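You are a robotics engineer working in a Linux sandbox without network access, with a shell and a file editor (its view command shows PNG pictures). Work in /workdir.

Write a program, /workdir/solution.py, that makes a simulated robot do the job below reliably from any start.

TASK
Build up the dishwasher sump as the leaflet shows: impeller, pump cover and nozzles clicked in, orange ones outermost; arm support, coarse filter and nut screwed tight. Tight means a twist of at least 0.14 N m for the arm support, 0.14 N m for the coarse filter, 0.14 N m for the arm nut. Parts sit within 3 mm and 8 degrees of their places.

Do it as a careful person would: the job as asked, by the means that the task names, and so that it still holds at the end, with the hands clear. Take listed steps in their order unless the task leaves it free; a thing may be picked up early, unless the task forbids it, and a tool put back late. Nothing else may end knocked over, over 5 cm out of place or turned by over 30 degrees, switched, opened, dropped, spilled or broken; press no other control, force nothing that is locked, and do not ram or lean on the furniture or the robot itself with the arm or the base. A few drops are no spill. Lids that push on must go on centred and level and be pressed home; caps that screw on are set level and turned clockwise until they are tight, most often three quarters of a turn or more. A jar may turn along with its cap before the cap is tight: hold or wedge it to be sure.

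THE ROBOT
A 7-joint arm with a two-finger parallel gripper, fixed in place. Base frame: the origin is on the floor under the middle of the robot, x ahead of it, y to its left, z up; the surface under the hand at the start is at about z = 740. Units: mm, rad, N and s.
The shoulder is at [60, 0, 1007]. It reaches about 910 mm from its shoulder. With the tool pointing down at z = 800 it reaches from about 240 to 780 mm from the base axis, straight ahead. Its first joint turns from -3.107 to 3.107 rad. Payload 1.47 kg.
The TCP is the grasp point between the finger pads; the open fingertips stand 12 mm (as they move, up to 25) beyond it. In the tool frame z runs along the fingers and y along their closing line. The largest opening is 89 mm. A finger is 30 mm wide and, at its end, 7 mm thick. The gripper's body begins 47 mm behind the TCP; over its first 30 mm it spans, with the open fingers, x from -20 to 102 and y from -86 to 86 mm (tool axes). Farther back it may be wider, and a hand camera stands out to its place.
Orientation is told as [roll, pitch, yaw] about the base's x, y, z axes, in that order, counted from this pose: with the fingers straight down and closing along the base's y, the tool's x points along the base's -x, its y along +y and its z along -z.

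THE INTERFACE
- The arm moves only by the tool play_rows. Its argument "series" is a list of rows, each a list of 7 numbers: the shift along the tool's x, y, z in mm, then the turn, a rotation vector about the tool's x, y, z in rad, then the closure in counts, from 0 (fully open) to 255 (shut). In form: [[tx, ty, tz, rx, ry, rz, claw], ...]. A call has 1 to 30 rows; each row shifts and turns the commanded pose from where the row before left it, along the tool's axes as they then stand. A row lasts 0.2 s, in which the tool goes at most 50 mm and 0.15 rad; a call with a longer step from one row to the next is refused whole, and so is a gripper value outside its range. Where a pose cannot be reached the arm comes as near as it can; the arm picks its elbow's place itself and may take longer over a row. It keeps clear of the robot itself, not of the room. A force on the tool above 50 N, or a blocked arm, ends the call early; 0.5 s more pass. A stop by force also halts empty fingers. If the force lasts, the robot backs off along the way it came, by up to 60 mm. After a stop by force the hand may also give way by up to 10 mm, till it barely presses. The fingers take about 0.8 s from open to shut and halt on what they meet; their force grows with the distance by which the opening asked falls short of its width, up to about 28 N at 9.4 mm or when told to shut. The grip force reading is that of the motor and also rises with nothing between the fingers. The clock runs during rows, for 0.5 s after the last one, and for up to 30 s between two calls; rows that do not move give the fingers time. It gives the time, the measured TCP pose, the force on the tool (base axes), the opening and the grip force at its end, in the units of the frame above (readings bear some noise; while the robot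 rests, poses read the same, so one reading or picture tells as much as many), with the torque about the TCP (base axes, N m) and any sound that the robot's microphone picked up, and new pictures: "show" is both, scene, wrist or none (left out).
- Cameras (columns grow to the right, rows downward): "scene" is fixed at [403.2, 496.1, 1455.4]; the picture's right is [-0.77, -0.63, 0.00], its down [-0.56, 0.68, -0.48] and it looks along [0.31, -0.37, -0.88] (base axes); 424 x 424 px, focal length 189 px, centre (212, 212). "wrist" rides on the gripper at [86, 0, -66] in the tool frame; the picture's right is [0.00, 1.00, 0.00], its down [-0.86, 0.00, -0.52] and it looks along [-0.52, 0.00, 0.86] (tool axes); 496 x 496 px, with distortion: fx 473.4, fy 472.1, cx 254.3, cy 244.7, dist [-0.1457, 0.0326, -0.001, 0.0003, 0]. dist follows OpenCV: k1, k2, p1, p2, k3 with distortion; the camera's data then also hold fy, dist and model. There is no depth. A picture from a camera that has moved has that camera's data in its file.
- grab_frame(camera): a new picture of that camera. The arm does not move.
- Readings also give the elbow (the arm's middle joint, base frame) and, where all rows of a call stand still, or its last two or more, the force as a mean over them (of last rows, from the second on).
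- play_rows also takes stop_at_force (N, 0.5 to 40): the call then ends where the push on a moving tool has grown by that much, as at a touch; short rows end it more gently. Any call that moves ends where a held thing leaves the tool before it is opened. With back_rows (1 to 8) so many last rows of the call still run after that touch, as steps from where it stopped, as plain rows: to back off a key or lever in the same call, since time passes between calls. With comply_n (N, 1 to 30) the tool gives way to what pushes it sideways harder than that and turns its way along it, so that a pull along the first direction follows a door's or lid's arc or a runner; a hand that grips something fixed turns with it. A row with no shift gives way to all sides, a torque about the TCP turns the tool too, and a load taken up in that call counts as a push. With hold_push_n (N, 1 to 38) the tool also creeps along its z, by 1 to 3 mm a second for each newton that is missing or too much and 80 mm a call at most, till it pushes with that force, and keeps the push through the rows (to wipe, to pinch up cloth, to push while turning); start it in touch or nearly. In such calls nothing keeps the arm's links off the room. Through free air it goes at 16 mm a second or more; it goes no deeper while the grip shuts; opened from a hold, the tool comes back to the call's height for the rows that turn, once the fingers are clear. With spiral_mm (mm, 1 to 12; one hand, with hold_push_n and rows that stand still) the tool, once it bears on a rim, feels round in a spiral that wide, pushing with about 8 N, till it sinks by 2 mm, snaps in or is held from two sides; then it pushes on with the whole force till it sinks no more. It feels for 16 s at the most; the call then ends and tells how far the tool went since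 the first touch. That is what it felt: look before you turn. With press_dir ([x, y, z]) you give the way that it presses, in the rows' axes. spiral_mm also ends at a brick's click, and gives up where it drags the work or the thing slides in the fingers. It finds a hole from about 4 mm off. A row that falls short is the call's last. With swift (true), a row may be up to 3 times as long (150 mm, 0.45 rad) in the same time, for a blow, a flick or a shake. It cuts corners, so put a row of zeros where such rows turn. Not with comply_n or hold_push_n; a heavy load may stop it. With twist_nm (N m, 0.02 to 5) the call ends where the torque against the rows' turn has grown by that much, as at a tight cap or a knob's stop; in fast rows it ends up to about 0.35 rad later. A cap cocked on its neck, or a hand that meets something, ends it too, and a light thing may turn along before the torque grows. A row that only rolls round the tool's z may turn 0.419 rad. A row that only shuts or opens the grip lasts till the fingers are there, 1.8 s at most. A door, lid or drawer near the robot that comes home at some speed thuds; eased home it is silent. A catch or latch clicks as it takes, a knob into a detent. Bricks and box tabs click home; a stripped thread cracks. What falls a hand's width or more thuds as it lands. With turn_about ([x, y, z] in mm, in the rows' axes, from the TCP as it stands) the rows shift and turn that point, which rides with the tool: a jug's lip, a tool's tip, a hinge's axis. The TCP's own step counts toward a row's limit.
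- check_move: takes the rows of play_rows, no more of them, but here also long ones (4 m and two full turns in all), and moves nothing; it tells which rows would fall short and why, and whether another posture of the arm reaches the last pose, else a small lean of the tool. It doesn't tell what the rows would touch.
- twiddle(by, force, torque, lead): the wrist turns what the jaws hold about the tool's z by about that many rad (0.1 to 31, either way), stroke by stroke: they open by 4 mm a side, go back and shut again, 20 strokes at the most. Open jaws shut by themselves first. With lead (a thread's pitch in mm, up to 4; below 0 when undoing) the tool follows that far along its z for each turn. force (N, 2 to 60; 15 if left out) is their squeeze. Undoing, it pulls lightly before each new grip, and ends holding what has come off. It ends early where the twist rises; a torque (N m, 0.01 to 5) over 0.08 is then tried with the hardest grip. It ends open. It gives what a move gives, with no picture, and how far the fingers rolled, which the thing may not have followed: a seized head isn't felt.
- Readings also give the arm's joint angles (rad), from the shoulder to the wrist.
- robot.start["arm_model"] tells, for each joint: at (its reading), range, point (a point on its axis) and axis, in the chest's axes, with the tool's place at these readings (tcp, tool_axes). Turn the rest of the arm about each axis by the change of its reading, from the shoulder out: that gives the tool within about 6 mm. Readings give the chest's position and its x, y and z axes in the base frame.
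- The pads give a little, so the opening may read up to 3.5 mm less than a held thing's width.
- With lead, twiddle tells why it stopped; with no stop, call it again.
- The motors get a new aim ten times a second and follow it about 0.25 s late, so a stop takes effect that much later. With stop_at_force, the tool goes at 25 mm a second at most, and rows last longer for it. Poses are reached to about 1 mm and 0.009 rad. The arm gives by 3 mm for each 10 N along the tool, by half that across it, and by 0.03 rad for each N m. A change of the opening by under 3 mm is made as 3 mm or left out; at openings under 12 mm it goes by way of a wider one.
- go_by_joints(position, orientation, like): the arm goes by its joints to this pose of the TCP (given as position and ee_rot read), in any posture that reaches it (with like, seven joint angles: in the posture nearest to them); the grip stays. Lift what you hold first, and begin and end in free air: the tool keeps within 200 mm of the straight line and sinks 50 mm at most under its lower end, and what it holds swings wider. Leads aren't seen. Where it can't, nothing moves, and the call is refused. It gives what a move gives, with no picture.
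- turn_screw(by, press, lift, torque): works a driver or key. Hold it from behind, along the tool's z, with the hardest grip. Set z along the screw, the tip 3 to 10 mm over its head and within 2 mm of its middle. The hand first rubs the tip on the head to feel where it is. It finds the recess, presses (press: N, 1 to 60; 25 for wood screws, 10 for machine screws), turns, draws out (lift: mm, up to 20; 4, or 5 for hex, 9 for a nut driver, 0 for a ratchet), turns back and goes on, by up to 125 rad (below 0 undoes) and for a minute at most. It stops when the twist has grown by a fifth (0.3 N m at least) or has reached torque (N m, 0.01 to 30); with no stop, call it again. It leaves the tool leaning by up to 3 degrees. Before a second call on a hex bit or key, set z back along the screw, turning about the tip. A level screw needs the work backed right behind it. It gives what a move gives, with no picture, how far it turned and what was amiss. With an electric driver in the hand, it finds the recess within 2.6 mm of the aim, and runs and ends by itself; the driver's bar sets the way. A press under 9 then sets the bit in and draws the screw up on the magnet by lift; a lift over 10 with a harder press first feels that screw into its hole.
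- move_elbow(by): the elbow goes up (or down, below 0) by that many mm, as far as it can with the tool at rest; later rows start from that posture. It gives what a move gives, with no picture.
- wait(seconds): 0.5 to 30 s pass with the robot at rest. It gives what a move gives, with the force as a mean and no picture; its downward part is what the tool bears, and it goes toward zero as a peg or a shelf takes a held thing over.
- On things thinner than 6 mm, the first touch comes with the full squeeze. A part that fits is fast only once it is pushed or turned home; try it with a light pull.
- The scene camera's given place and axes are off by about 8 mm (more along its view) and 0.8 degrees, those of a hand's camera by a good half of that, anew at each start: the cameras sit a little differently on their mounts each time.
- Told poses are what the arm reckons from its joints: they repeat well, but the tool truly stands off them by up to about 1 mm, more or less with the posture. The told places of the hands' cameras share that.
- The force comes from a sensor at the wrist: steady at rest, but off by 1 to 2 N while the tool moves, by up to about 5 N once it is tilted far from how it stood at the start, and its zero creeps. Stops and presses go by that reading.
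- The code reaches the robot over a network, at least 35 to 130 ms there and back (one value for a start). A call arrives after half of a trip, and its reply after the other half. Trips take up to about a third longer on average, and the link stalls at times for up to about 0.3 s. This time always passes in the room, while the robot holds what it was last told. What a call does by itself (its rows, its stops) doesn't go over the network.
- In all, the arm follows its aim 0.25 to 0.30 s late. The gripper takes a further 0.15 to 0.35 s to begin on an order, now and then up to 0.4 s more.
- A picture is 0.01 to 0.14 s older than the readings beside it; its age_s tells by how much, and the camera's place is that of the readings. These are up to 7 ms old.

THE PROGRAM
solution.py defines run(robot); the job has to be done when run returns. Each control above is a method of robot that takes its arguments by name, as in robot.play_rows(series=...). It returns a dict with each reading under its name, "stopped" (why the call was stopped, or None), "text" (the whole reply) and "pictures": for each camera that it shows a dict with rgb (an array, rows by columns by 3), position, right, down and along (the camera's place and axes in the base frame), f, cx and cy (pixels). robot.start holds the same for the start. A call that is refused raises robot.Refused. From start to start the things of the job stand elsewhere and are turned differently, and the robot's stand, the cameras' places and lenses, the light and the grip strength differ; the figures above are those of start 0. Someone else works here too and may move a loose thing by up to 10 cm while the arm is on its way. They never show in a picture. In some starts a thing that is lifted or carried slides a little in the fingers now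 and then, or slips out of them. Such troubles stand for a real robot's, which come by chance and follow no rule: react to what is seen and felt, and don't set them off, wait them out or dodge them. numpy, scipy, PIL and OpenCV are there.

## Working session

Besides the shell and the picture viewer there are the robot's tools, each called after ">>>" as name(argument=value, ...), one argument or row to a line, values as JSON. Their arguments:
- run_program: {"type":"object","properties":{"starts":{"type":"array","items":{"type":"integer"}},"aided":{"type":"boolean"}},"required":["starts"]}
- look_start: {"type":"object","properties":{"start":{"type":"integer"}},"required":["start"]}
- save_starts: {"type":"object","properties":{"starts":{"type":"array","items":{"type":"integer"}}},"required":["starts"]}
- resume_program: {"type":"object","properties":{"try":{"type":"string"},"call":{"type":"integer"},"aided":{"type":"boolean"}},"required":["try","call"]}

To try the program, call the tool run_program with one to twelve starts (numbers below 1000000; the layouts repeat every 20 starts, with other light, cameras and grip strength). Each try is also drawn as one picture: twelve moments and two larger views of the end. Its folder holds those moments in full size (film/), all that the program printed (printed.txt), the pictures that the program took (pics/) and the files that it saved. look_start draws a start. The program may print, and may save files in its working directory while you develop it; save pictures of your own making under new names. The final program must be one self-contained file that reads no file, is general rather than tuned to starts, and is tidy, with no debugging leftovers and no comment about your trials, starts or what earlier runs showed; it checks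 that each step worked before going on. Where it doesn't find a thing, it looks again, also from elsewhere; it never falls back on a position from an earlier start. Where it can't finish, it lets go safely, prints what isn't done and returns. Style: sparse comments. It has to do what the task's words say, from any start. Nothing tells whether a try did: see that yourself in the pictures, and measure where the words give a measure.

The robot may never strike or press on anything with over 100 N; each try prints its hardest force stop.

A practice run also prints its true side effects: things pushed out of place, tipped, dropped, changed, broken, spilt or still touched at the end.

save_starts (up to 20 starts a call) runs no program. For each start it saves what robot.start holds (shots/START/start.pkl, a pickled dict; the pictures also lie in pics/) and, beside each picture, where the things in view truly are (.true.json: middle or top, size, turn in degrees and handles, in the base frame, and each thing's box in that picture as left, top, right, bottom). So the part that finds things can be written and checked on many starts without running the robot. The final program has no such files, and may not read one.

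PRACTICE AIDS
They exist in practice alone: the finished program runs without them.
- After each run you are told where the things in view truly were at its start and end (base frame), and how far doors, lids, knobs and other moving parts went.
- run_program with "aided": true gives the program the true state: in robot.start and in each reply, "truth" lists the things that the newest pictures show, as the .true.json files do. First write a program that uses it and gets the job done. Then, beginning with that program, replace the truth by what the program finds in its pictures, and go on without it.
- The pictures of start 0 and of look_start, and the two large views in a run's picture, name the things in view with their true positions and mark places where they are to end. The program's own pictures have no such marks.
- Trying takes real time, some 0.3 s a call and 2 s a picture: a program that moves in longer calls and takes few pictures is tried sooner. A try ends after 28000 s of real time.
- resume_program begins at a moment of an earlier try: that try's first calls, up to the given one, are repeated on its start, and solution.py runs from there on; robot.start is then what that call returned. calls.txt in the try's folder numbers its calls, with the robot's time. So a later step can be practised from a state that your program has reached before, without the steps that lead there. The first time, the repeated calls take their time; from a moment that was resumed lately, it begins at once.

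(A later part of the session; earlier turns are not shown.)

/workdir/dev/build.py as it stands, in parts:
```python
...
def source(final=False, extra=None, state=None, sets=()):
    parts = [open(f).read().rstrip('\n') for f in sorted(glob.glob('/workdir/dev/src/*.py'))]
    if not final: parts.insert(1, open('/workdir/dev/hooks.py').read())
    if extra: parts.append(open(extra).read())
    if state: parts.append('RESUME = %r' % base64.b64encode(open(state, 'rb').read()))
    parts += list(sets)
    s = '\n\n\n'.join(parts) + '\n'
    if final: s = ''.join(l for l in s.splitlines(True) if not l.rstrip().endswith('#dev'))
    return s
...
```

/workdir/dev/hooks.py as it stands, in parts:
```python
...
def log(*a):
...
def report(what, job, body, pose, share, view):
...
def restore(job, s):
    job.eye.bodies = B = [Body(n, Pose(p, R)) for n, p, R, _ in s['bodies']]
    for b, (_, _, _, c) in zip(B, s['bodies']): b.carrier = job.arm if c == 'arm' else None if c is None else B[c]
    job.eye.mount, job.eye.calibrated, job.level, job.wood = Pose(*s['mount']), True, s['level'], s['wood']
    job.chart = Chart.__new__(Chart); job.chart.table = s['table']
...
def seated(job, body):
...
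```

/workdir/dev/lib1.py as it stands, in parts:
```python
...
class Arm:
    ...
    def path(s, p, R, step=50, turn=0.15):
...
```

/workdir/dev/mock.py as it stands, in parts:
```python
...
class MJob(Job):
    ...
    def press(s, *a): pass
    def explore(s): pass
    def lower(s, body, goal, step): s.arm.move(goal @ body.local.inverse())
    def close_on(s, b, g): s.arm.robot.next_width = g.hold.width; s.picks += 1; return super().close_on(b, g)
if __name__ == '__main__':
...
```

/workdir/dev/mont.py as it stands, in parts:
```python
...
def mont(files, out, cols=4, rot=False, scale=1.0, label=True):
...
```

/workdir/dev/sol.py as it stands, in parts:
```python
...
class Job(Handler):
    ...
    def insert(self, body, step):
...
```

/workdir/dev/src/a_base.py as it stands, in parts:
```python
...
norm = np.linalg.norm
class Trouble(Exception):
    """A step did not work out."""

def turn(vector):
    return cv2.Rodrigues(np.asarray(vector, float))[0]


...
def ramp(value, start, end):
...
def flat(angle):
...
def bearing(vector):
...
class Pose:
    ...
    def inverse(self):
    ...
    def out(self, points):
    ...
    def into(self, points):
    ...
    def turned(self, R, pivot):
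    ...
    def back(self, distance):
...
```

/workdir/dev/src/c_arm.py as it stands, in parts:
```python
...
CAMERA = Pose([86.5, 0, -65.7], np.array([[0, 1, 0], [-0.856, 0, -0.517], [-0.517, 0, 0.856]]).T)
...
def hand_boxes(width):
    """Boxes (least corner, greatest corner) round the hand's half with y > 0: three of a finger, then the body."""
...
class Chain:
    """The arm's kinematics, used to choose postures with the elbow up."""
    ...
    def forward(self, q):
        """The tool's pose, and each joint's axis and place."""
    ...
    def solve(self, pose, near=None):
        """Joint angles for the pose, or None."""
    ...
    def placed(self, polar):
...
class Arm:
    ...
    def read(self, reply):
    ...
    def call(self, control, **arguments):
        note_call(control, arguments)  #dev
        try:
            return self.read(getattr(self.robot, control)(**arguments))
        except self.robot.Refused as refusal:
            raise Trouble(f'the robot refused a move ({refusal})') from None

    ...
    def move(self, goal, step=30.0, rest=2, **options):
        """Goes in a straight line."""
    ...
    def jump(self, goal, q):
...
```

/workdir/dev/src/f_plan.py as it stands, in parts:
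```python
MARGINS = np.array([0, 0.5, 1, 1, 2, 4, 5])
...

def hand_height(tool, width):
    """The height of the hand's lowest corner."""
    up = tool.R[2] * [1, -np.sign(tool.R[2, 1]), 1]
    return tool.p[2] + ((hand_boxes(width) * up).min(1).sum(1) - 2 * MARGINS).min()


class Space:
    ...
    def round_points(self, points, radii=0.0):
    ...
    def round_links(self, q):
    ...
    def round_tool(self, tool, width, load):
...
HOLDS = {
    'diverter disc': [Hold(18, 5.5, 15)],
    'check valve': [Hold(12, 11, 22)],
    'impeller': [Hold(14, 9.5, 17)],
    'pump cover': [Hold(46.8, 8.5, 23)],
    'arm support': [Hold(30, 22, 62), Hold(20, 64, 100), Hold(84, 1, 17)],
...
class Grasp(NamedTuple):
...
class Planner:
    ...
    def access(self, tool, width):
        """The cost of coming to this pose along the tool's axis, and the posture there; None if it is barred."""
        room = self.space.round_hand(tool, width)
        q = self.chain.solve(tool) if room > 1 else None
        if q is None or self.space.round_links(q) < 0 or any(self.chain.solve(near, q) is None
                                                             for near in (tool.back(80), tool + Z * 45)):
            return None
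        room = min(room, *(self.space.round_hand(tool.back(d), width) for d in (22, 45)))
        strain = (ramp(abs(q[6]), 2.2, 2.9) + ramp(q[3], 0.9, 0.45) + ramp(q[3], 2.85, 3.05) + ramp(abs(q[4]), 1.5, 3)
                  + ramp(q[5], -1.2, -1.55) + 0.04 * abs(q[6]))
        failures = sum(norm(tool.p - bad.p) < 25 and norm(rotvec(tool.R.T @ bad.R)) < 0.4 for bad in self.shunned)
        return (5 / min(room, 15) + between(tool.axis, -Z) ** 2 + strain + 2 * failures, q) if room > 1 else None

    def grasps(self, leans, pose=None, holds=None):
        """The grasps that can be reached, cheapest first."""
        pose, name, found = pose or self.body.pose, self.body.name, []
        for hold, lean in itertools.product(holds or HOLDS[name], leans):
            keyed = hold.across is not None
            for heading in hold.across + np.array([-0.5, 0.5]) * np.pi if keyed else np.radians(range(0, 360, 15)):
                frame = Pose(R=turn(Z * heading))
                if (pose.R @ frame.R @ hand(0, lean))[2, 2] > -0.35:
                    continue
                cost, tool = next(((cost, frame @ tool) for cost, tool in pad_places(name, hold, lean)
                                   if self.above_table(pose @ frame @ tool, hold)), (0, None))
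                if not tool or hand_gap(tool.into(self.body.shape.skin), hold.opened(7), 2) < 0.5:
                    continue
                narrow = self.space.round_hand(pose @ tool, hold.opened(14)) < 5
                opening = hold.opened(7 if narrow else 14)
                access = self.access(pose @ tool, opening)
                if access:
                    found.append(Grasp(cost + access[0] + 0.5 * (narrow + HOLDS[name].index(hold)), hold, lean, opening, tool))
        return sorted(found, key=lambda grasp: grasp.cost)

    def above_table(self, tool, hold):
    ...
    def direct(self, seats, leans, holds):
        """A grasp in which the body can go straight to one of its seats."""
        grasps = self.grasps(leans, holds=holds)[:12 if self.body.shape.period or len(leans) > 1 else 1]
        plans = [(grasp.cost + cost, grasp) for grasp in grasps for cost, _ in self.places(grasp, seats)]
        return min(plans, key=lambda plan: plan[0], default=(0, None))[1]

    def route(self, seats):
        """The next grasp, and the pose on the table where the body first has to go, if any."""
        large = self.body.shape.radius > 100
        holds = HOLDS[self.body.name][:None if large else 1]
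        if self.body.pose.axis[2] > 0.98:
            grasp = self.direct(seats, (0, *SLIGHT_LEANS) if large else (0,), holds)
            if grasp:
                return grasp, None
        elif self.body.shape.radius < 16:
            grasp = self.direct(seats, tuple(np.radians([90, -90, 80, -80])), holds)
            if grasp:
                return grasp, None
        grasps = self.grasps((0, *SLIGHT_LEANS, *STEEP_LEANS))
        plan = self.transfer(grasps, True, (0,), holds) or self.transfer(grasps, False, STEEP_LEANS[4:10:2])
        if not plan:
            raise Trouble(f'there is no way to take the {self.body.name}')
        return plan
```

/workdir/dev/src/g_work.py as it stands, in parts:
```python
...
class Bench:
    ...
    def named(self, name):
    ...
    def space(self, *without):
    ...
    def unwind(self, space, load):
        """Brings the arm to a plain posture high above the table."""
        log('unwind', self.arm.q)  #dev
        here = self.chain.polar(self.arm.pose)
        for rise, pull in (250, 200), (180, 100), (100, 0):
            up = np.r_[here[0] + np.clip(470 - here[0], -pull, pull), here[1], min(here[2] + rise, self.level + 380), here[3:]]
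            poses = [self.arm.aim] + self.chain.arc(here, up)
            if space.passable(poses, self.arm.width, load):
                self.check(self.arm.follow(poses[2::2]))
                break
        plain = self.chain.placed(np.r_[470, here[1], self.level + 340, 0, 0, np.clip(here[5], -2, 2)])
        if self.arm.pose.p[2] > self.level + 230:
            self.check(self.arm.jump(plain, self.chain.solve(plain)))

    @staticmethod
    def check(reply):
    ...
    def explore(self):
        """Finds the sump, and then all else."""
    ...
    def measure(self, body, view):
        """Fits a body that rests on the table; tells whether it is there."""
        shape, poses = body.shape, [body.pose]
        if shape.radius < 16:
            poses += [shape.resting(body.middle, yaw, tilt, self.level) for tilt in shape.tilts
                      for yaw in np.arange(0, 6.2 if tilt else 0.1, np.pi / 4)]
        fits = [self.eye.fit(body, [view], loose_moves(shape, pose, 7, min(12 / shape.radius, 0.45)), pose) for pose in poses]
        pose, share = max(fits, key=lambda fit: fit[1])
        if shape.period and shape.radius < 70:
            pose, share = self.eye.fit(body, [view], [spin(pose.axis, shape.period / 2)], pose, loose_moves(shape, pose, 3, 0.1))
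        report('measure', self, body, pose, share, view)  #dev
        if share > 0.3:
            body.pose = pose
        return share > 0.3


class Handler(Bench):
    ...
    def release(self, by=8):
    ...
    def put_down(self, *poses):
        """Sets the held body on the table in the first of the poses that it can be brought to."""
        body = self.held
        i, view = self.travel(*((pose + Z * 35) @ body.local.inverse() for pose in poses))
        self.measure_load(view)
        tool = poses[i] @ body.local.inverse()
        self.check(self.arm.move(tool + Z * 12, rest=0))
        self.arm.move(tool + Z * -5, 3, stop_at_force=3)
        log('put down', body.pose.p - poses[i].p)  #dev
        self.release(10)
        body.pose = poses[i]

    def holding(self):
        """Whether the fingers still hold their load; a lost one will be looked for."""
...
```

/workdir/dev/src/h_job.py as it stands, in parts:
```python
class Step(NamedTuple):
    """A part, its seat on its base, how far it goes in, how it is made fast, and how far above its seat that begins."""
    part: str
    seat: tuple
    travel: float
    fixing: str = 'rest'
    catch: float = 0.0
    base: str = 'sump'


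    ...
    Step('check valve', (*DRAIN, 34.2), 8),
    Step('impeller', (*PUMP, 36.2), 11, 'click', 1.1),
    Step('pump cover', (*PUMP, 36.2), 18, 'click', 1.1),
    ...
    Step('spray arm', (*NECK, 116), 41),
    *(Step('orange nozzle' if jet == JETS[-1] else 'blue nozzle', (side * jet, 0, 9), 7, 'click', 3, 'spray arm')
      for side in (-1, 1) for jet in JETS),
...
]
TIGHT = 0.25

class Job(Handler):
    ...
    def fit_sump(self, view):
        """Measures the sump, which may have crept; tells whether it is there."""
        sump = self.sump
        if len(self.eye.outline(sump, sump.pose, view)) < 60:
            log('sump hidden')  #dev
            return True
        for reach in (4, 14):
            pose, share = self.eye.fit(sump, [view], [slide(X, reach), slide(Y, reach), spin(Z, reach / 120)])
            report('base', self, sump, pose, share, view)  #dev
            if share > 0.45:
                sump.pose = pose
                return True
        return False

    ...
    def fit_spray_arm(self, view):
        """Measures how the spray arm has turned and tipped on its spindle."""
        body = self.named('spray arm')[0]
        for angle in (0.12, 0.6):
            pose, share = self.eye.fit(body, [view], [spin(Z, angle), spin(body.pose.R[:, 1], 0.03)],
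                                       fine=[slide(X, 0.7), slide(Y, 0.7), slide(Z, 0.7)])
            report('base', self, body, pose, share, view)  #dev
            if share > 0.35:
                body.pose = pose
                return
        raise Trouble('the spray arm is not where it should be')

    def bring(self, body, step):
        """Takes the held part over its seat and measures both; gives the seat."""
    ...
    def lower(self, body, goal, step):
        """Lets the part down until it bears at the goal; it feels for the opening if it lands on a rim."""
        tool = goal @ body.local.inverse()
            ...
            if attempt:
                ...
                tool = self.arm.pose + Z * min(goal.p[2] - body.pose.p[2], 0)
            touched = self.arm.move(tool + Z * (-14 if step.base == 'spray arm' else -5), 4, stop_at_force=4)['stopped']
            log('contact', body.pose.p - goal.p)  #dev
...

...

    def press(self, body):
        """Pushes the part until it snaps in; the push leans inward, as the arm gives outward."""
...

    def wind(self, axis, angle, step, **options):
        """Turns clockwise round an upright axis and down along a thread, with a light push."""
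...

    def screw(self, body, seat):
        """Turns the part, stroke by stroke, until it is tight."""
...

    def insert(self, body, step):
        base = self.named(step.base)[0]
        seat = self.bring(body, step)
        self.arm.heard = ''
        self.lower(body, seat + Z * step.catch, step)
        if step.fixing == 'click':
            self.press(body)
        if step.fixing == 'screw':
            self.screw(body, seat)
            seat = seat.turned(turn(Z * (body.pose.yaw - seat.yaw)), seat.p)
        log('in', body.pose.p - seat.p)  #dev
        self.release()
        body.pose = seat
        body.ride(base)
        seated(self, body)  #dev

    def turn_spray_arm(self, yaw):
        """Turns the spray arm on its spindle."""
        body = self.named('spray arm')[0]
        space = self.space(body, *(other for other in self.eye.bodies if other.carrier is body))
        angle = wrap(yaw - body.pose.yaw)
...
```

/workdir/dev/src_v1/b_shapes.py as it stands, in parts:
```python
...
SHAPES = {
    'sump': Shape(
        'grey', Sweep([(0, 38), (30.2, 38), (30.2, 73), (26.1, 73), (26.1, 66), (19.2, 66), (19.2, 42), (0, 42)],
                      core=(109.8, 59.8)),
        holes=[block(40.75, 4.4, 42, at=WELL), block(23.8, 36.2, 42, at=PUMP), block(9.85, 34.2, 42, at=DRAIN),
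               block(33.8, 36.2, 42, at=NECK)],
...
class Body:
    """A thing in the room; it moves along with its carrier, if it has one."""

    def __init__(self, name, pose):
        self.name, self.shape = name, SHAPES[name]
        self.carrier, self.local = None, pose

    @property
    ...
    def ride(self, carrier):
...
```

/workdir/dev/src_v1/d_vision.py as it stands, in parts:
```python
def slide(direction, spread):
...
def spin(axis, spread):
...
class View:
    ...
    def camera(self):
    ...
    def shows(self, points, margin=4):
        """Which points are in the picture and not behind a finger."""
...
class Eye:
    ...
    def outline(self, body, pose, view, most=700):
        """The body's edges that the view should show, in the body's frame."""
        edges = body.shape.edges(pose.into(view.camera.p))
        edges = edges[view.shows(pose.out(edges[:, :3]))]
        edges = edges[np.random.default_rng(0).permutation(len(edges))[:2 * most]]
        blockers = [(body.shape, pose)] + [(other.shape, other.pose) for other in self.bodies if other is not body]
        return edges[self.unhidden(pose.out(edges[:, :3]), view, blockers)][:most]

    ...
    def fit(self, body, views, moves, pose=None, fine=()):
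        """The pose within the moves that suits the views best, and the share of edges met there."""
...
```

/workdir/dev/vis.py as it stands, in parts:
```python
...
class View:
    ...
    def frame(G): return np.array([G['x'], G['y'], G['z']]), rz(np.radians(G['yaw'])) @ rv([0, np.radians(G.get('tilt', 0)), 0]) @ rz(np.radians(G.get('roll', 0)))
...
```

>>> resume_program(
  try="016_start45",
  call=268,
  aided=true,
)

```text
start 45: the program crashed; ended at 696 s after 60 calls; force stops 0; side effects: ds jet2 is still touched; picture: runs/019_start45/film.png
truly, at the start (base frame, mm): dishwasher sump middle [537.0, 66.0, 776.0], turned -81.0 degrees; check valve middle [613.0, -154.0, 752.0], turned -86.0 degrees; diverter disc middle [429.0, -190.0, 748.0], turned 166.0 degrees; filter screen middle [582.0, 405.0, 748.0], turned -92.0 degrees; fine filter middle [602.0, -334.0, 783.0], turned -74.0 degrees; bearing ring middle [309.0, 325.0, 745.0], turned -148.0 degrees; spray arm middle [377.0, 110.0, 750.0], turned -89.0 degrees; pump impeller middle [516.0, -169.0, 749.0], turned -97.0 degrees; pump cover middle [312.0, -169.0, 752.0], turned 149.0 degrees; arm support middle [699.0, -205.0, 765.0], turned -156.0 degrees; coarse filter middle [442.0, -349.0, 774.0], turned 141.0 degrees
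truly, at the end (base frame, mm): dishwasher sump middle [537.0, 66.0, 776.0], turned -81.0 degrees; filter screen middle [537.0, 67.0, 814.0], turned -81.0 degrees; fine filter middle [526.0, 136.0, 787.0], turned -36.0 degrees; spray arm middle [547.0, 2.0, 866.0], turned 101.0 degrees; arm support middle [547.0, 2.0, 839.0], turned -36.0 degrees; coarse filter middle [526.0, 136.0, 799.0], turned -36.0 degrees; blue nozzle middle [528.0, 93.0, 910.0], turned 42.0 degrees; blue nozzle middle [537.0, 50.0, 875.0], turned -17.0 degrees; nozzle holder middle [398.0, 365.0, 745.0], turned -90.0 degrees; sump leaflet middle [805.0, 321.0, 873.0], turned -85.0 degrees
Traceback (most recent call last):
  File "solution.py", line 1697, in run
    job.work()
    ~~~~~~~~^^
  File "solution.py", line 1679, in work
    self.persist(self.carry_out, STEPS[self.done])
    ~~~~~~~~~~~~^^^^^^^^^^^^^^^^^^^^^^^^^^^^^^^^^^
  File "solution.py", line 1669, in persist
    return action(*arguments)
  File "solution.py", line 1653, in carry_out
    self.insert(self.fetch(step), step)
    ~~~~~~~~~~~^^^^^^^^^^^^^^^^^^^^^^^^
  File "solution.py", line 1731, in _insert
    raise KeyError('stop')
KeyError: 'stop'
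```

```bash
cd /workdir/runs; grep -E "\] STEP" 019_start45/log.txt | cut -c1-250
```

```text
[276 606] STEP ---- 0 -0.6 -0.005282236990656216
[277 607] STEP touch at [-9.22  0.04  2.24] rel [-8.65 -0.37  6.09] yaw -78.7 tilt [-0.06 -2.47] 0.82 F [-0.33 -0.22  0.68]  [('spray ', [547.0, 2.0, 867.0], 3, 101.0, [849.0, 884.0])]
[278 609] STEP slide at [-4.33 -0.62  2.44] rel [-3.58 -0.67  6.07] yaw -78.4 tilt [ 0.19 -2.73] 0.81 F [-0.33 -0.42  0.18]  [('spray ', [547.0, 2.0, 867.0], 3, 102.0, [849.0, 884.0])]
[279 611] STEP slide at [-0.32 -0.31  2.64] rel [ 0.01 -0.59  6.48] yaw -78.4 tilt [ 0.18 -3.06] 0.82 F [-0.13  1.98  1.88]  [('spray ', [546.0, 2.0, 867.0], 3, 101.0, [849.0, 884.0])]
[280 612] STEP push  at [-0.39 -0.27  2.43] rel [ 0.05 -0.66  5.91] yaw -78.3 tilt [-0.48 -2.93] 0.84 F [-0.73  1.38  0.88]  [('spray ', [547.0, 2.0, 867.0], 3, 102.0, [849.0, 884.0])]
[283 618] STEP ---- 0 0.9 -0.0035698714311752267
[284 619] STEP touch at [-7.95  0.11  2.24] rel [-7.49 -0.01  6.28] yaw -78.4 tilt [ 0.03 -2.63] 0.81 F [-0.39  0.34  0.64]  [('spray ', [547.0, 2.0, 867.0], 3, 102.0, [849.0, 884.0])]
[285 621] STEP slide at [-2.5  -0.2   2.43] rel [-1.9  -0.28  6.04] yaw -78.3 tilt [ 0.18 -2.66] 0.81 F [-0.19  0.04  0.24]  [('spray ', [546.0, 2.0, 867.0], 3, 102.0, [850.0, 883.0])]
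[286 623] STEP slide at [-0.34 -0.53  2.74] rel [-0.12 -0.62  6.51] yaw -78.2 tilt [ 0.   -2.99] 0.83 F [-1.29  4.34  1.34]  [('spray ', [547.0, 2.0, 867.0], 3, 102.0, [849.0, 884.0])]
[287 624] STEP push  at [-0.46 -0.1   2.94] rel [-0.3  -0.69  6.65] yaw -78.3 tilt [-0.32 -3.03] 0.83 F [-1.29  3.04  1.54]  [('spray ', [547.0, 2.0, 867.0], 3, 101.0, [849.0, 884.0])]
[290 630] STEP ---- 0 -2 0.003945132762814026
[291 632] STEP touch at [-8.04 -1.55  2.07] rel [-7.52 -1.85  6.47] yaw -78.6 tilt [ 0.08 -2.72] 0.83 F [-0.27 -0.16  1.06]  [('spray ', [546.0, 2.0, 867.0], 3, 101.0, [849.0, 884.0])]
[292 634] STEP slide at [-3.32 -1.9   2.17] rel [-2.67 -1.93  6.27] yaw -78.4 tilt [ 0.24 -2.93] 0.83 F [-0.07 -0.26  0.16]  [('spray ', [546.0, 2.0, 867.0], 3, 101.0, [849.0, 884.0])]
[293 636] STEP slide at [-0.45 -1.69  2.57] rel [-0.22 -0.26  6.47] yaw -77.3 tilt [ 0.4  -2.92] 0.84 F [-0.67  2.14  1.76]  [('spray ', [547.0, 2.0, 867.0], 3, 102.0, [849.0, 884.0])]
[294 637] STEP push  at [-0.19 -1.61  1.57] rel [-0.02 -0.95  5.24] yaw -77.6 tilt [ 0.08 -2.77] 0.83 F [-0.27  1.84  1.56]  [('spray ', [547.0, 2.0, 867.0], 3, 102.0, [849.0, 884.0])]
[297 642] STEP ---- 0.1 -0.6 -0.10302469627141658
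[298 644] STEP touch at [-8.97 -0.3   2.52] rel [-8.53 -0.9   6.03] yaw -77.3 tilt [ 0.28 -2.3 ] 0.78 F [-0.24  0.15  0.43]  [('spray ', [547.0, 2.0, 867.0], 3, 103.0, [849.0, 884.0])]
[299 646] STEP slide at [-3.47 -0.46  2.31] rel [-2.94 -0.66  5.79] yaw -76.8 tilt [ 0.08 -2.41] 0.87 F [-0.04 -0.25  0.13]  [('spray ', [547.0, 2.0, 866.0], 2, 103.0, [850.0, 883.0])]
[300 648] STEP slide at [-0.59 -0.22  3.22] rel [-0.18 -0.63  6.68] yaw -77.0 tilt [ 0.2  -2.83] 0.81 F [-0.84  3.75  0.93]  [('spray ', [547.0, 2.0, 867.0], 3, 103.0, [849.0, 884.0])]
[301 649] STEP right at [-0.36 -0.08  3.24] rel [-0.02 -0.92  7.13] yaw -77.1 tilt [ 0.29 -2.97] 0.83 F [-0.44  4.05  2.13]  [('spray ', [547.0, 2.0, 867.0], 3, 103.0, [849.0, 884.0])]
[302 651] STEP push  at [-0.55 -0.71  2.53] rel [-0.17 -0.53  6.25] yaw -76.4 tilt [-0.16 -2.85] 0.79 F [-0.74  2.85  1.33]  [('spray ', [547.0, 2.0, 867.0], 3, 103.0, [849.0, 884.0])]
[305 656] STEP ---- 0.1 0.9 -0.10676404962867517
[306 658] STEP touch at [-9.14  1.34  2.55] rel [-8.93  0.61  6.51] yaw -77.1 tilt [-0.02 -2.55] 0.83 F [-0.22  0.2   0.51]  [('spray ', [547.0, 2.0, 867.0], 3, 103.0, [849.0, 884.0])]
[307 660] STEP slide at [-4.16  0.26  2.33] rel [-3.85 -0.05  5.85] yaw -76.8 tilt [ 0.05 -2.51] 0.88 F [-0.12  0.    0.21]  [('spray ', [547.0, 2.0, 867.0], 3, 103.0, [850.0, 883.0])]
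[308 662] STEP slide at [-0.31  1.28  3.03] rel [-0.07 -0.65  6.87] yaw -77.6 tilt [-0.41 -2.8 ] 0.83 F [-0.42  2.9   0.71]  [('spray ', [547.0, 2.0, 867.0], 3, 102.0, [849.0, 884.0])]
[309 664] STEP right at [-0.03  1.01  3.25] rel [ 0.33 -0.72  6.69] yaw -77.6 tilt [-0.08 -2.85] 0.83 F [-0.52  2.7   1.01]  [('spray ', [547.0, 2.0, 867.0], 3, 102.0, [849.0, 884.0])]
[310 665] STEP push  at [-0.03  1.01  3.05] rel [ 0.32 -0.68  6.55] yaw -77.4 tilt [-0.24 -2.89] 0.84 F [-0.82  2.    1.11]  [('spray ', [547.0, 2.0, 867.0], 3, 102.0, [849.0, 884.0])]
[313 670] STEP ---- 0.1 -2 -0.1088146808467565
[314 672] STEP touch at [-8.71 -1.66  2.32] rel [-8.34 -2.08  6.34] yaw -77.6 tilt [-0.01 -2.73] 0.83 F [-0.67  0.03  1.01]  [('spray ', [547.0, 2.0, 867.0], 3, 102.0, [849.0, 884.0])]
[315 674] STEP slide at [-4.24 -2.13  2.49] rel [-3.66 -2.27  6.13] yaw -77.4 tilt [ 0.23 -2.63] 0.84 F [-0.27 -0.07  0.61]  [('spray ', [547.0, 2.0, 867.0], 3, 103.0, [850.0, 883.0])]
[316 676] STEP slide at [-0.54 -1.57  2.77] rel [-0.07 -0.57  6.73] yaw -76.7 tilt [ 0.1  -2.82] 0.84 F [-0.47  2.33  2.31]  [('spray ', [547.0, 2.0, 867.0], 3, 103.0, [849.0, 884.0])]
[317 677] STEP right at [-0.3 -1.5  3.2] rel [ 0.04 -0.49  7.11] yaw -76.5 tilt [ 0.02 -2.84] 0.8 F [-1.27  2.83  2.41]  [('spray ', [547.0, 2.0, 867.0], 3, 103.0, [849.0, 884.0])]
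[318 679] STEP push  at [ 0.53 -2.04  3.19] rel [ 0.71 -0.93  7.07] yaw -76.4 tilt [-0.09 -2.91] 0.8 F [-2.67  3.83  6.71]  [('spray ', [547.0, 2.0, 867.0], 3, 103.0, [849.0, 884.0])]
[321 684] STEP ---- 0.1 2.4 -0.1088457019845417
[322 686] STEP touch at [-8.61  2.45  2.61] rel [-8.2   1.49  6.06] yaw -76.8 tilt [ 0.01 -2.55] 0.84 F [ 0.08 -0.42  0.79]  [('spray ', [547.0, 2.0, 867.0], 3, 103.0, [849.0, 884.0])]
[323 688] STEP slide at [-3.18  2.36  2.57] rel [-2.53  0.88  5.63] yaw -77.1 tilt [-0.02 -2.47] 0.88 F [-0.02 -0.32  0.09]  [('spray ', [547.0, 2.0, 866.0], 2, 103.0, [850.0, 883.0])]
[324 690] STEP slide at [-0.69  2.38  2.97] rel [ 0.16 -0.79  6.75] yaw -78.1 tilt [-0.   -2.96] 0.81 F [-0.72  2.98  1.09]  [('spray ', [546.0, 2.0, 867.0], 3, 102.0, [849.0, 884.0])]
[325 691] STEP right at [1.76 2.46 2.47] rel [ 2.67 -0.46  6.03] yaw -78.1 tilt [ 0.3  -3.04] 0.81 F [ 0.08 -0.12  0.59]  [('spray ', [546.0, 2.0, 867.0], 3, 102.0, [849.0, 884.0])]
[326 692] STEP push  at [1.71 2.68 2.47] rel [ 2.62 -0.45  5.99] yaw -78.2 tilt [-0.06 -2.99] 0.81 F [-0.02 -0.22  0.29]  [('spray ', [546.0, 2.0, 867.0], 3, 102.0, [849.0, 884.0])]
```

```bash
cd /workdir/runs/016_start46; python3 -c "
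import sys; sys.path.insert(0,'/workdir/dev')
from mont import mont
import cv2,glob
fs=[glob.glob('o%03d_*.jpg'%i)[0] for i in (84,85)]+[glob.glob('../016_start40/o%03d_*.jpg'%i)[0] for i in (16,)]
mont([cv2.imread(f) for f in fs],'/workdir/tmp/m.png',3)
"; cd ..; sed -n '/=== STEP 7/,$p' 016_start43/log.txt | cut -c1-250 | head -64
```

```text
[198 458] === STEP 7 coarse filter after call 198 cpu 36
[198 458] route coarse filter [ 470.24 -351.27  773.3 ] Hold(width=48, low=5, high=80, across=None) 59.99999999999999 1.6186706898744108 [ 433.34 -320.57  739.39]
[199 462]    . play_ {'series': 1} p [615.0, 87.1, 884.7] F [-0.2  0.1 -0.5] T [-0.02, -0.02, -0.01] w 62.3   
[199 462] way 2 860.7534406149662 [ 0.29  0.4  -0.16  1.77  0.07  0.99  0.08]
[200 465]    . play_ {'series': 13, 'show': 'wrist'} p [490.4, -355.2, 860.3] F [-0.8 -0.5 -0.3] T [0.02, -0.05, -0.02] w 62.3   
[200 465] landed [ 0.13  0.29 -0.45]
[200 465] measure #59 coarse filter share 0.10 moved [ 9.17 -5.41  0.  ] tool [ 9.94 -1.75 -3.37] rot [-10.21   0.66   2.21] ERR [-40.59  44.32  -0.7 ] tilt 78.0/78.0 yaw 12.4/-98.0
[200 465] way 2 1022.607380631293 [-0.35  0.71 -0.44  1.38  0.17  1.42 -0.07]
[201 468]    . play_ {'series': 8, 'show': 'wrist'} p [404.9, -348.6, 1022.5] F [0.1 1.1 0. ] T [-0.16, 0.03, -0.05] w 62.3   
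[201 468] landed [-0.02  0.52 -0.11]
[201 468] way 2 1022.607380631293 [-0.25 -0.3  -0.51  2.31 -0.25  0.65  0.18]
[202 469]    . play_ {'series': 4, 'show': 'wrist'} p [458.3, -287.2, 1022.5] F [ 0.4  1.6 -0.2] T [-0.17, 0.0, -0.06] w 62.3   
[202 469] landed [ 0.24 -0.13 -0.11]
[202 469] search coarse filter None [ 470.24 -351.27  773.3 ] [ 519.64 -402.31  773.3 ]
[202 469] route coarse filter [ 519.64 -402.31  773.3 ] Hold(width=48, low=5, high=80, across=None) 59.99999999999999 1.615397639565529 [ 433.34 -320.57  739.39]
[203 472]    . play_ {'series': 1} p [458.3, -287.2, 1022.5] F [ 0.2  1.1 -0.2] T [-0.17, -0.01, -0.07] w 62.3   
[203 472] way 2 861.2563273041158 [-0.16 -0.28 -0.44  2.31 -0.21  0.65  0.15]
[204 474]    . play_ {'series': 8, 'show': 'wrist'} p [536.1, -410.2, 860.4] F [-0.4  0.2  0.1] T [0.02, -0.08, -0.03] w 62.3   
[204 474] landed [ 0.04 -0.07 -0.86]
[204 474] measure #60 coarse filter share 0.77 moved [-0.08 -0.07  0.  ] tool [-0.04  0.1   0.01] rot [-8.06  0.    4.52] ERR [-0.44 -1.38 -0.7 ] tilt 78.0/78.0 yaw -97.6/-98.0
[204 474] route coarse filter [ 519.56 -402.38  773.3 ] Hold(width=48, low=5, high=80, across=None) 59.99999999999999 1.628526419099808 [ 433.34 -320.57  739.39]
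[205 477]    . play_ {'series': 1} p [536.2, -410.2, 860.7] F [-0.5 -0.2 -0.2] T [0.04, -0.07, -0.02] w 62.3   
[205 477] way 2 860.3598849080643 [-0.53  1.07 -0.4   0.73  0.24  1.69 -0.4 ]
[206 478]    . play_ {'series': 4, 'show': 'wrist'} p [541.0, -398.0, 860.0] F [-0.8  0.  -0.3] T [-0.02, -0.09, 0.01] w 62.3   
[206 478] landed [-0.2  -0.04 -0.36]
[206 478] measure #61 coarse filter share 0.76 moved [0.17 0.03 0.  ] tool [ 0.13 -0.09 -0.06] rot [ 0.36 -0.   -0.18] ERR [-0.27 -1.36 -0.7 ] tilt 78.0/78.0 yaw -97.5/-98.0
[207 479]    . play_ {'series': 1} p [536.5, -399.0, 847.5] F [-0.6 -0.2 -0.2] T [0.04, -0.08, -0.01] w 62.3   
[208 483]    . play_ {'series': 9, 'stop_at_force': 9} p [516.8, -398.0, 790.3] F [-0.4 -0.1 -0.2] T [0.0, -0.05, -0.01] w 62.3   
[209 485]    . play_ {'series': 1} p [516.8, -398.1, 790.4] F [-0.5 -0.1 -0.1] T [0.01, -0.06, -0.01] w 47.9   
[210 485]    . play_ {'series': 1, 'show': 'wrist'} p [516.8, -398.1, 790.4] F [-0.5 -0.1 -0.2] T [-0.03, -0.07, 0.01] w 47.9   
[210 485] closed #62 coarse filter share 0.56 moved [-0.03 -0.74  0.  ] tool [0.29 0.68 0.01] rot [0. 0. 0.] ERR [-0.18 -1.83  0.26] tilt 78.0/78.0 yaw -97.5/-98.0
[211 487]    . play_ {'series': 3} p [516.8, -398.0, 829.7] F [-0.3  0.2 -0.8] T [-0.03, -0.03, 0.0] w 47.9   
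[211 487] way 2 824.3172004381063 [-0.35  0.92 -0.5   1.15  0.17  1.42 -0.33]
[212 490]    . play_ {'series': 12, 'show': 'wrist'} p [418.3, -312.2, 823.8] F [ 0.3  1.8 -0.5] T [-0.22, -0.1, -0.22] w 47.9   
[212 490] landed [ 0.42 -0.55 -0.52]
[212 490] still #63 coarse filter share 0.46 moved [-0.11 -0.06 -0.11] tool [-0.13  0.11 -0.  ] rot [-0.19 -0.    0.11] ERR [-0.4  -0.27 -0.7 ] tilt 0.3/0.0 yaw -60.6/-60.0
[212 490] slid #64 coarse filter share 0.64 moved [-0.13 -0.27 -0.3 ] tool [-0.25  0.3   0.17] rot [-0.04 -0.36  0.02] ERR [-0.42 -0.49 -0.88] tilt 0.6/0.0 yaw -60.4/-60.0
[213 491]    . play_ {'series': 1} p [418.8, -311.7, 801.6] F [ 0.2  1.8 -1.3] T [-0.19, -0.08, -0.19] w 47.9   
[214 493]    . play_ {'series': 8, 'stop_at_force': 3} p [418.6, -312.1, 789.1] F [ 0.4  1.9 -1. ] T [-0.21, -0.07, -0.24] w 47.9 STOP in row 6: the force on the tool chang  
[214 493] put down [ 0.79 -0.84 -0.32]
[215 494]    . play_ {'series': 1} p [418.6, -312.2, 789.1] F [ 0.6  1.7 -1. ] T [-0.21, -0.1, -0.22] w 58.0   
[216 496]    . play_ {'series': 5} p [362.3, -279.1, 825.7] F [ 0.5  1.8 -1. ] T [-0.21, -0.1, -0.22] w 58.0   
[216 496] route coarse filter [ 433.34 -320.57  789.99] Hold(width=11, low=87.5, high=101, across=1.5707963267948966) 0.0 1.1239346305220914 None
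[217 498]    . play_ {'series': 1} p [362.5, -279.2, 825.9] F [ 0.5  1.7 -1. ] T [-0.2, -0.08, -0.21] w 25.2   
[217 498] unwind [-1.97  0.84  0.94  2.95 -0.17 -1.13 -0.83]
[218 501]    . play_ {'series': 8} p [405.3, -319.1, 1075.7] F [ 0.1  2.  -0.7] T [-0.22, -0.09, -0.25] w 25.2   
[218 501] TROUBLE the robot refused a move (it found no way there; nothing moved)
[218 501] route coarse filter [ 433.34 -320.57  789.99] Hold(width=11, low=87.5, high=101, across=1.5707963267948966) 0.0 2.0853601514441293 None
[219 502]    . play_ {'series': 1} p [405.3, -319.1, 1075.6] F [ 0.2  1.9 -0.7] T [-0.2, -0.07, -0.23] w 25.2   
[219 502] way 2 896.7797973470813 [-1.73 -0.34  0.49  2.46 -1.54 -0.72  1.27]
[220 507]    . play_ {'series': 23, 'show': 'wrist'} p [433.2, -320.4, 896.9] F [-0.1  0.2 -0.2] T [0.0, -0.06, 0.01] w 25.2   
[220 507] landed [-0.14  0.17  0.12]
[220 507] measure #65 coarse filter share 0.75 moved [ 0.3  -0.16  0.  ] tool [-0.29  0.18 -0.  ] rot [-0.    0.    0.23] ERR [-1.36 -0.73 -1.01] tilt 0.0/0.0 yaw -60.2/-60.0
[221 508]    . play_ {'series': 1} p [433.4, -320.3, 883.0] F [-0.2  0.5 -0.3] T [-0.08, -0.03, -0.01] w 25.2   
[222 510]    . play_ {'series': 6, 'stop_at_force': 9} p [433.4, -320.6, 851.5] F [-0.2  0.4  0. ] T [-0.05, -0.07, -0.01] w 25.2   
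[223 512]    . play_ {'series': 1} p [433.4, -320.7, 851.7] F [-0.2  0.3  0.3] T [-0.07, -0.04, 0.01] w 10.8   
[224 513]    . play_ {'series': 1, 'show': 'wrist'} p [433.4, -320.7, 851.7] F [-0.   0.3  0.7] T [-0.08, -0.05, 0.01] w 10.8   
[224 513] closed #66 coarse filter share 0.72 moved [-0.45 -0.25  0.  ] tool [ 0.01 -0.51  0.  ] rot [0. 0. 0.] ERR [-0.99 -0.09 -1.01] tilt 0.0/0.0 yaw -60.2/-60.0
[225 514]    . play_ {'series': 3} p [433.1, -319.7, 891.3] F [ 0.1  0.2 -0.8] T [-0.03, 0.01, 0.0] w 10.8   
[225 514] unwind [-0.4   0.72 -0.55  1.32 -2.77 -1.2   0.07]
[226 519]    . play_ {'series': 7} p [421.1, -308.3, 1067.8] F [-0.2  0.1 -1.1] T [-0.02, -0.06, 0.0] w 10.8  {'out of reach, approached as far as the arm can': 'row 4 (row 4: joint 5, 6 at its end (1 is at the shoulder); short by 7.0 mm and 0.0 rad)
[226 519] TROUBLE the robot refused a move (it found no way there; nothing moved)
[227 520]    . play_ {'series': 3} p [420.6, -308.5, 1067.3] F [-0.4  0.1 -0.8] T [-0.04, -0.06, 0.01] w 10.8   
[228 521]    . play_ {'series': 1} p [420.6, -308.5, 1067.3] F [-0.4  0.1 -0.8] T [-0.02, -0.06, 0.0] w 10.8   
```

View /workdir/tmp/m.png

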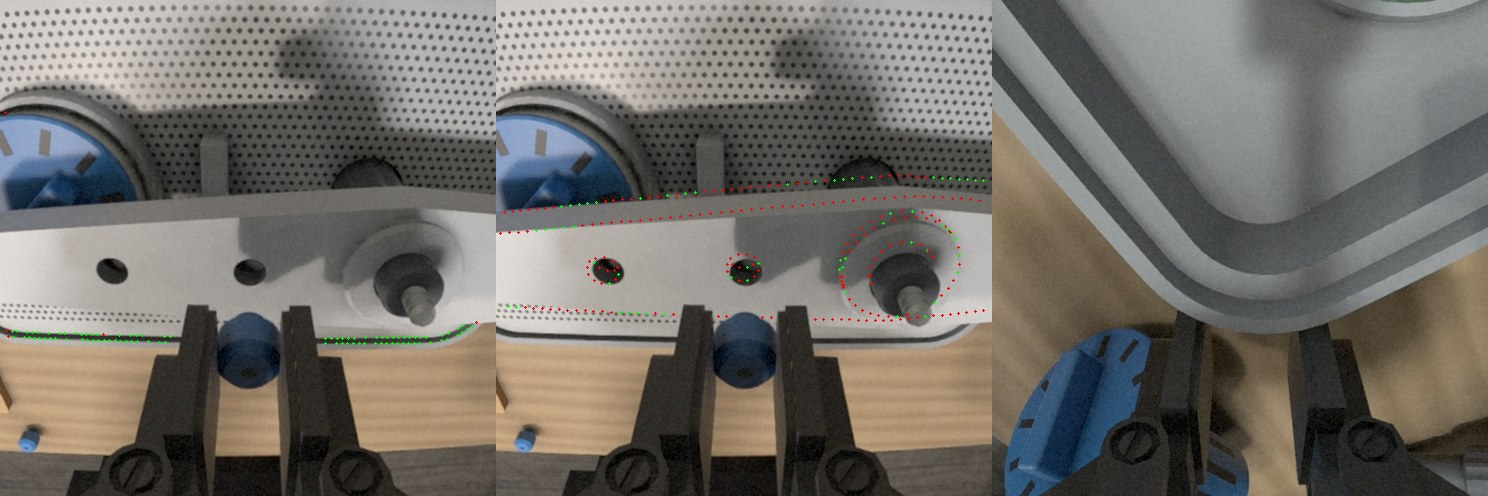

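```bash
cd /workdir/dev; cp -r src src_v2; python3 - <<'E'
import re
def sub(f, a, b, n=1):
    s = open('src/'+f).read(); assert a in s, (f, a); open('src/'+f, 'w').write(s.replace(a, b, n))
# fast riders
sub('b_shapes.py', '''    """A thing in the room; it moves along with its carrier, if it has one."""

    def __init__(self, name, pose):
        self.name, self.shape = name, SHAPES[name]
        self.carrier, self.local = None, pose
''', '''    """A thing in the room; it moves along with its carrier, if it has one, and may be screwed fast to it."""

    def __init__(self, name, pose):
        self.name, self.shape = name, SHAPES[name]
        self.carrier, self.local, self.fast = None, pose, False
''')
sub('d_vision.py', '''        """The body's edges that the view should show, in the body's frame."""
        edges = body.shape.edges(pose.into(view.camera.p))
        edges = edges[view.shows(pose.out(edges[:, :3]))]
        edges = edges[np.random.default_rng(0).permutation(len(edges))[:2 * most]]
        blockers = [(body.shape, pose)] + [(other.shape, other.pose) for other in self.bodies if other is not body]
''', '''        """The edges that the view should show of the body and of what is fast on it, in the body's frame."""
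        eye = pose.into(view.camera.p)
        edges = body.shape.edges(eye)
        for other in self.bodies:
            if other.carrier is body and other.fast:
                more = other.shape.edges(other.local.into(eye))
                edges = np.r_[edges, np.c_[other.local.out(more[:, :3]), more[:, 3:] @ other.local.R.T]]
        edges = edges[view.shows(pose.out(edges[:, :3]))]
        edges = edges[np.random.default_rng(0).permutation(len(edges))[:2 * most]]
        blockers = [(body.shape, pose)] + [(other.shape, pose @ other.local if other.carrier is body else other.pose)
                                           for other in self.bodies if other is not body]
''')
# planner
sub('f_plan.py', '''        strain = (ramp(abs(q[6]), 2.2, 2.9) + ramp(q[3], 0.9, 0.45) + ramp(q[3], 2.85, 3.05) + ramp(abs(q[4]), 1.5, 3)
                  + ramp(q[5], -1.2, -1.55) + 0.04 * abs(q[6]))
''', '''        wrist_reach = norm((tool.back(Chain.WRIST + 60).p - self.chain.base)[:2])
        strain = (ramp(abs(q[6]), 2.2, 2.9) + ramp(q[3], 0.9, 0.45) + ramp(q[3], 2.85, 3.05) + ramp(abs(q[4]), 1.5, 3)
                  + ramp(q[5], -1.2, -1.55) + 0.04 * abs(q[6]) + 2 * ramp(wrist_reach, 330, 170))
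''')
sub('f_plan.py', '''    def grasps(self, leans, pose=None, holds=None):
        """The grasps that can be reached, cheapest first."""
''', '''    def blindness(self, tool, pose):
        """How far other things are in the way when the camera looks at the body from over the grasp."""
        sight = np.linspace(pose.out(self.body.shape.middle), tool.back(55).out(CAMERA.p), 24)[2:]
        return ramp(self.space.round_points(sight), 12, 4)

    def grasps(self, leans, pose=None, holds=None, sunk=False):
        """The grasps that can be reached, cheapest first; sunk keeps the fingers off the end that goes into a seat."""
''')
sub('f_plan.py', '''                                   if self.above_table(pose @ frame @ tool, hold)), (0, None))
''', '''                                   if self.above_table(pose @ frame @ tool, hold)
                                   and (not sunk or hand_height(tool, hold.width, 1) > hold.low - 0.6)), (0, None))
''')
sub('f_plan.py', '''                    found.append(Grasp(cost + access[0] + 0.5 * (narrow + HOLDS[name].index(hold)), hold, lean, opening, tool))
''', '''                    cost += access[0] + 0.5 * (narrow + HOLDS[name].index(hold)) + 3 * self.blindness(pose @ tool, pose)
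                    found.append(Grasp(cost, hold, lean, opening, tool))
''')
sub('f_plan.py', '''def hand_height(tool, width):
    """The height of the hand's lowest corner."""
    up = tool.R[2] * [1, -np.sign(tool.R[2, 1]), 1]
    return tool.p[2] + ((hand_boxes(width) * up).min(1).sum(1) - 2 * MARGINS).min()
''', '''def hand_height(tool, width, boxes=None):
    """The height of the lowest corner of the hand, or of its first boxes."""
    up = tool.R[2] * [1, -np.sign(tool.R[2, 1]), 1]
    return tool.p[2] + ((hand_boxes(width) * up).min(1).sum(1) - 2 * MARGINS)[:boxes].min()
''')
sub('f_plan.py', '''        grasps = self.grasps(leans, holds=holds)[:12''', '''        grasps = self.grasps(leans, holds=holds, sunk=True)[:12''')
sub('f_plan.py', "tuple(np.radians([90, -90, 80, -80]))", "(np.pi / 2, -np.pi / 2)")
# unwinding by hops
sub('g_work.py', '''        plain = self.chain.placed(np.r_[470, here[1], self.level + 340, 0, 0, np.clip(here[5], -2, 2)])
        if self.arm.pose.p[2] > self.level + 230:
            self.check(self.arm.jump(plain, self.chain.solve(plain)))
''', '''        plain = self.chain.solve(self.chain.placed(np.r_[470, here[1], self.level + 340, 0, 0, np.clip(here[5], -2, 2)]))
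        shares = np.linspace(0, 1, 25)[:, None]
        for raised in (0, 0.3, 0.6):
            path = self.arm.q + shares * (plain - self.arm.q) + np.sin(np.pi * shares) * raised * np.array([0, -1, 0, -1, 0, 0, 0])
            tools = [self.chain.forward(q)[0] for q in path]
            if min(min(space.round_tool(tool, self.arm.width, load), space.round_links(q)) for tool, q in zip(tools, path)) > 20:
                for hops in ([24], [12, 24], range(4, 25, 4))[bool(raised):]:
                    with contextlib.suppress(Refusal):
                        for i in hops:
                            self.check(self.arm.jump(tools[i], path[i]))
                        return
''')
sub('a_base.py', '''def turn(vector):''', '''class Refusal(Trouble):
    """The robot refused a call."""


def turn(vector):''')
sub('c_arm.py', "raise Trouble(f'the robot refused", "raise Refusal(f'the robot refused")
sub('g_work.py', '''        shape, poses = body.shape, [body.pose]
''', '''        shape, poses = body.shape, [body.pose]
        if len(self.eye.outline(body, body.pose, view)) < 25:
            return True
''')
# job
sub('h_job.py', '''        for reach in (4, 14):
            pose, share = self.eye.fit(sump, [view], [slide(X, reach), slide(Y, reach), spin(Z, reach / 120)])
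            report('base', self, sump, pose, share, view)  #dev
            if share > 0.45:
''', '''        for reach, least in (1.2, 0.6), (5, 0.5), (14, 0.42):
            pose, share = self.eye.fit(sump, [view], [slide(X, reach), slide(Y, reach), spin(Z, reach / 120)])
            report('base', self, sump, pose, share, view)  #dev
            if share > least:
''')
sub('h_job.py', '''        for angle in (0.12, 0.6):
            pose, share = self.eye.fit(body, [view], [spin(Z, angle), spin(body.pose.R[:, 1], 0.03)],
                                       fine=[slide(X, 0.7), slide(Y, 0.7), slide(Z, 0.7)])
            report('base', self, body, pose, share, view)  #dev
            if share > 0.35:
                body.pose = pose
                return
''', '''        tip, shifts = spin(body.pose.R[:, 1], 0.05), [slide(X, 1), slide(Y, 1)]
        for moves, fine, least in (([spin(Z, 0.12), tip], shifts, 0.5), ([spin(Z, 0.1), *np.multiply(shifts, 5)], [tip], 0.5),
                                   ([spin(Z, 0.8), tip], shifts, 0.35)):
            pose, share = self.eye.fit(body, [view], moves, fine=[*fine, slide(Z, 0.7)])
            report('base', self, body, pose, share, view)  #dev
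            if share > least:
                body.pose = pose
                return
''')
s = open('src/h_job.py').read()
a, b = s.index('    def press(self, body):'), s.index('    def wind(self')
s = s[:a] + '''    def slide_in(self, body, seat):
        """Lands a nozzle beside its hole and slides it there, as a touch on the rim would set the spray arm spinning."""
        outward = flat(bearing(seat.p - self.named('spray arm')[0].pose.p))
        tool = seat @ body.local.inverse() + 8 * outward
        self.check(self.arm.move(tool + Z * 12, 10, 1))
        if not self.arm.move(tool + Z * -12, 3, stop_at_force=3)['stopped'] or not self.holding():
            raise Trouble(f'the {body.name} did not meet the spray arm')
        log('contact', body.pose.p - seat.p)  #dev
        self.arm.move(self.arm.pose + (seat.p - outward - body.pose.p) * [1, 1, 0], 1.2, 1)
        log('slid', body.pose.p - seat.p)  #dev

    def push(self, force):
        """Pushes down, leaning inward as the arm gives outward; tells whether a snap was heard."""
        way = 0.13 * flat(bearing(self.chain.base - self.arm.pose.p)) - Z
        self.arm.move(self.arm.pose + 30 * way, 1.2, 0, stop_at_force=force)
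        return 'snap' in self.arm.heard

    def press(self, body, step):
        """Pushes the part, harder and harder, until it snaps in."""
        if not any(self.push(step.force * share) for share in (0.5, 0.7, 1, 1.4)):
            raise Trouble(f'the {body.name} did not click in')

''' + s[b:]
a, b = s.index('    def insert(self, body, step):'), s.index('    def turn_spray_arm')
s = s[:a] + '''    def insert(self, body, step):
        base = self.named(step.base)[0]
        seat = self.bring(body, step)
        self.arm.heard = ''
        if step.base == 'spray arm':
            self.slide_in(body, seat)
        else:
            self.lower(body, seat + Z * step.catch, step)
        if step.fixing == 'click':
            self.press(body, step)
        if step.fixing == 'screw':
            self.screw(body, seat)
            seat = seat.turned(turn(Z * (body.pose.yaw - seat.yaw)), seat.p)
        log('in', body.pose.p - seat.p)  #dev
        self.release()
        body.pose, body.fast = seat, step.fixing == 'screw'
        body.ride(base)
        seated(self, body)  #dev

''' + s[b:]
s = s.replace("    base: str = 'sump'\n", "    force: float = 0.0\n    base: str = 'sump'\n").replace("'click', 1.1)", "'click', 1.1, 20)").replace("'click', 3, 'spray arm')", "'click', 7, 12, 'spray arm')").replace('TIGHT = 0.25', 'TIGHT = 0.21')
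s = s.replace("tool + Z * (-14 if step.base == 'spray arm' else -5)", "tool + Z * -5")
open('src/h_job.py', 'w').write(s)
s = open('hooks.py').read()
s = s.replace("b.carrier = job.arm if c == 'arm' else None if c is None else B[c]", "b.carrier = job.arm if c == 'arm' else None if c is None else B[c]; b.fast = c not in ('arm', None) and b.name in ('arm support', 'coarse filter', 'arm nut')")
open('hooks.py', 'w').write(s)
s = open('mock.py').read()
s = s.replace("    def explore(s): pass\n", "    def explore(s): pass\n    def slide_in(s, body, seat): s.arm.move(seat @ body.local.inverse())\n")
open('mock.py', 'w').write(s)
E
export OMP_NUM_THREADS=1 OPENBLAS_NUM_THREADS=1; (timeout 500 python3 mock.py 7 16 > ../tmp/a.txt 2>&1 &) ; timeout 500 python3 mock.py 9 3; cat ../tmp/a.txt
```

```text
9 FAIL blue nozzle: the blue nozzle could not be taken up ['persist', 'carry_out', 'fetch'] views 12 picks 40 calls 440 sim 630 cpu 81 [] ['the blue nozzle could not be taken up', 'the blue nozzle could not be taken up', 'the blue nozzle could not be taken up', 'the blue nozzle could not be taken up'] [('blue nozzle', 70), ('blue nozzle', 90), ('blue nozzle', 90), ('blue nozzle', 90), ('blue nozzle', 90), ('blue nozzle', 90), ('blue nozzle', 90), ('blue nozzle', 90), ('blue nozzle', 90), ('blue nozzle', 90), ('blue nozzle', 90), ('blue nozzle', 90), ('blue nozzle', 90), ('blue nozzle', 90), ('blue nozzle', 90), ('blue nozzle', 90), ('blue nozzle', 90), ('blue nozzle', 90), ('blue nozzle', 90), ('blue nozzle', 90), ('blue nozzle', 90), ('blue nozzle', 90), ('blue nozzle', 90), ('blue nozzle', 90)]
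3 ok views 12 picks 23 calls 248 sim 433 cpu 22 [] [] [('blue nozzle', 20)]
/workdir/dev/sol.py:490: UserWarning: Gimbal lock detected. Setting third angle to zero since it is not possible to uniquely determine all angles.
  return self.read(getattr(self.robot, control)(**arguments))
7 ok views 12 picks 25 calls 275 sim 484 cpu 37 ['jump@filter screen'] [] [('blue nozzle', 90)]
16 FAIL arm support: the way is barred ['persist', 'carry_out', 'fetch', 'pick', 'travel'] views 12 picks 4 calls 66 sim 119 cpu 18 ['jump@arm support'] ['the way is barred', 'the way is barred', 'the way is barred', 'the way is barred'] []
```

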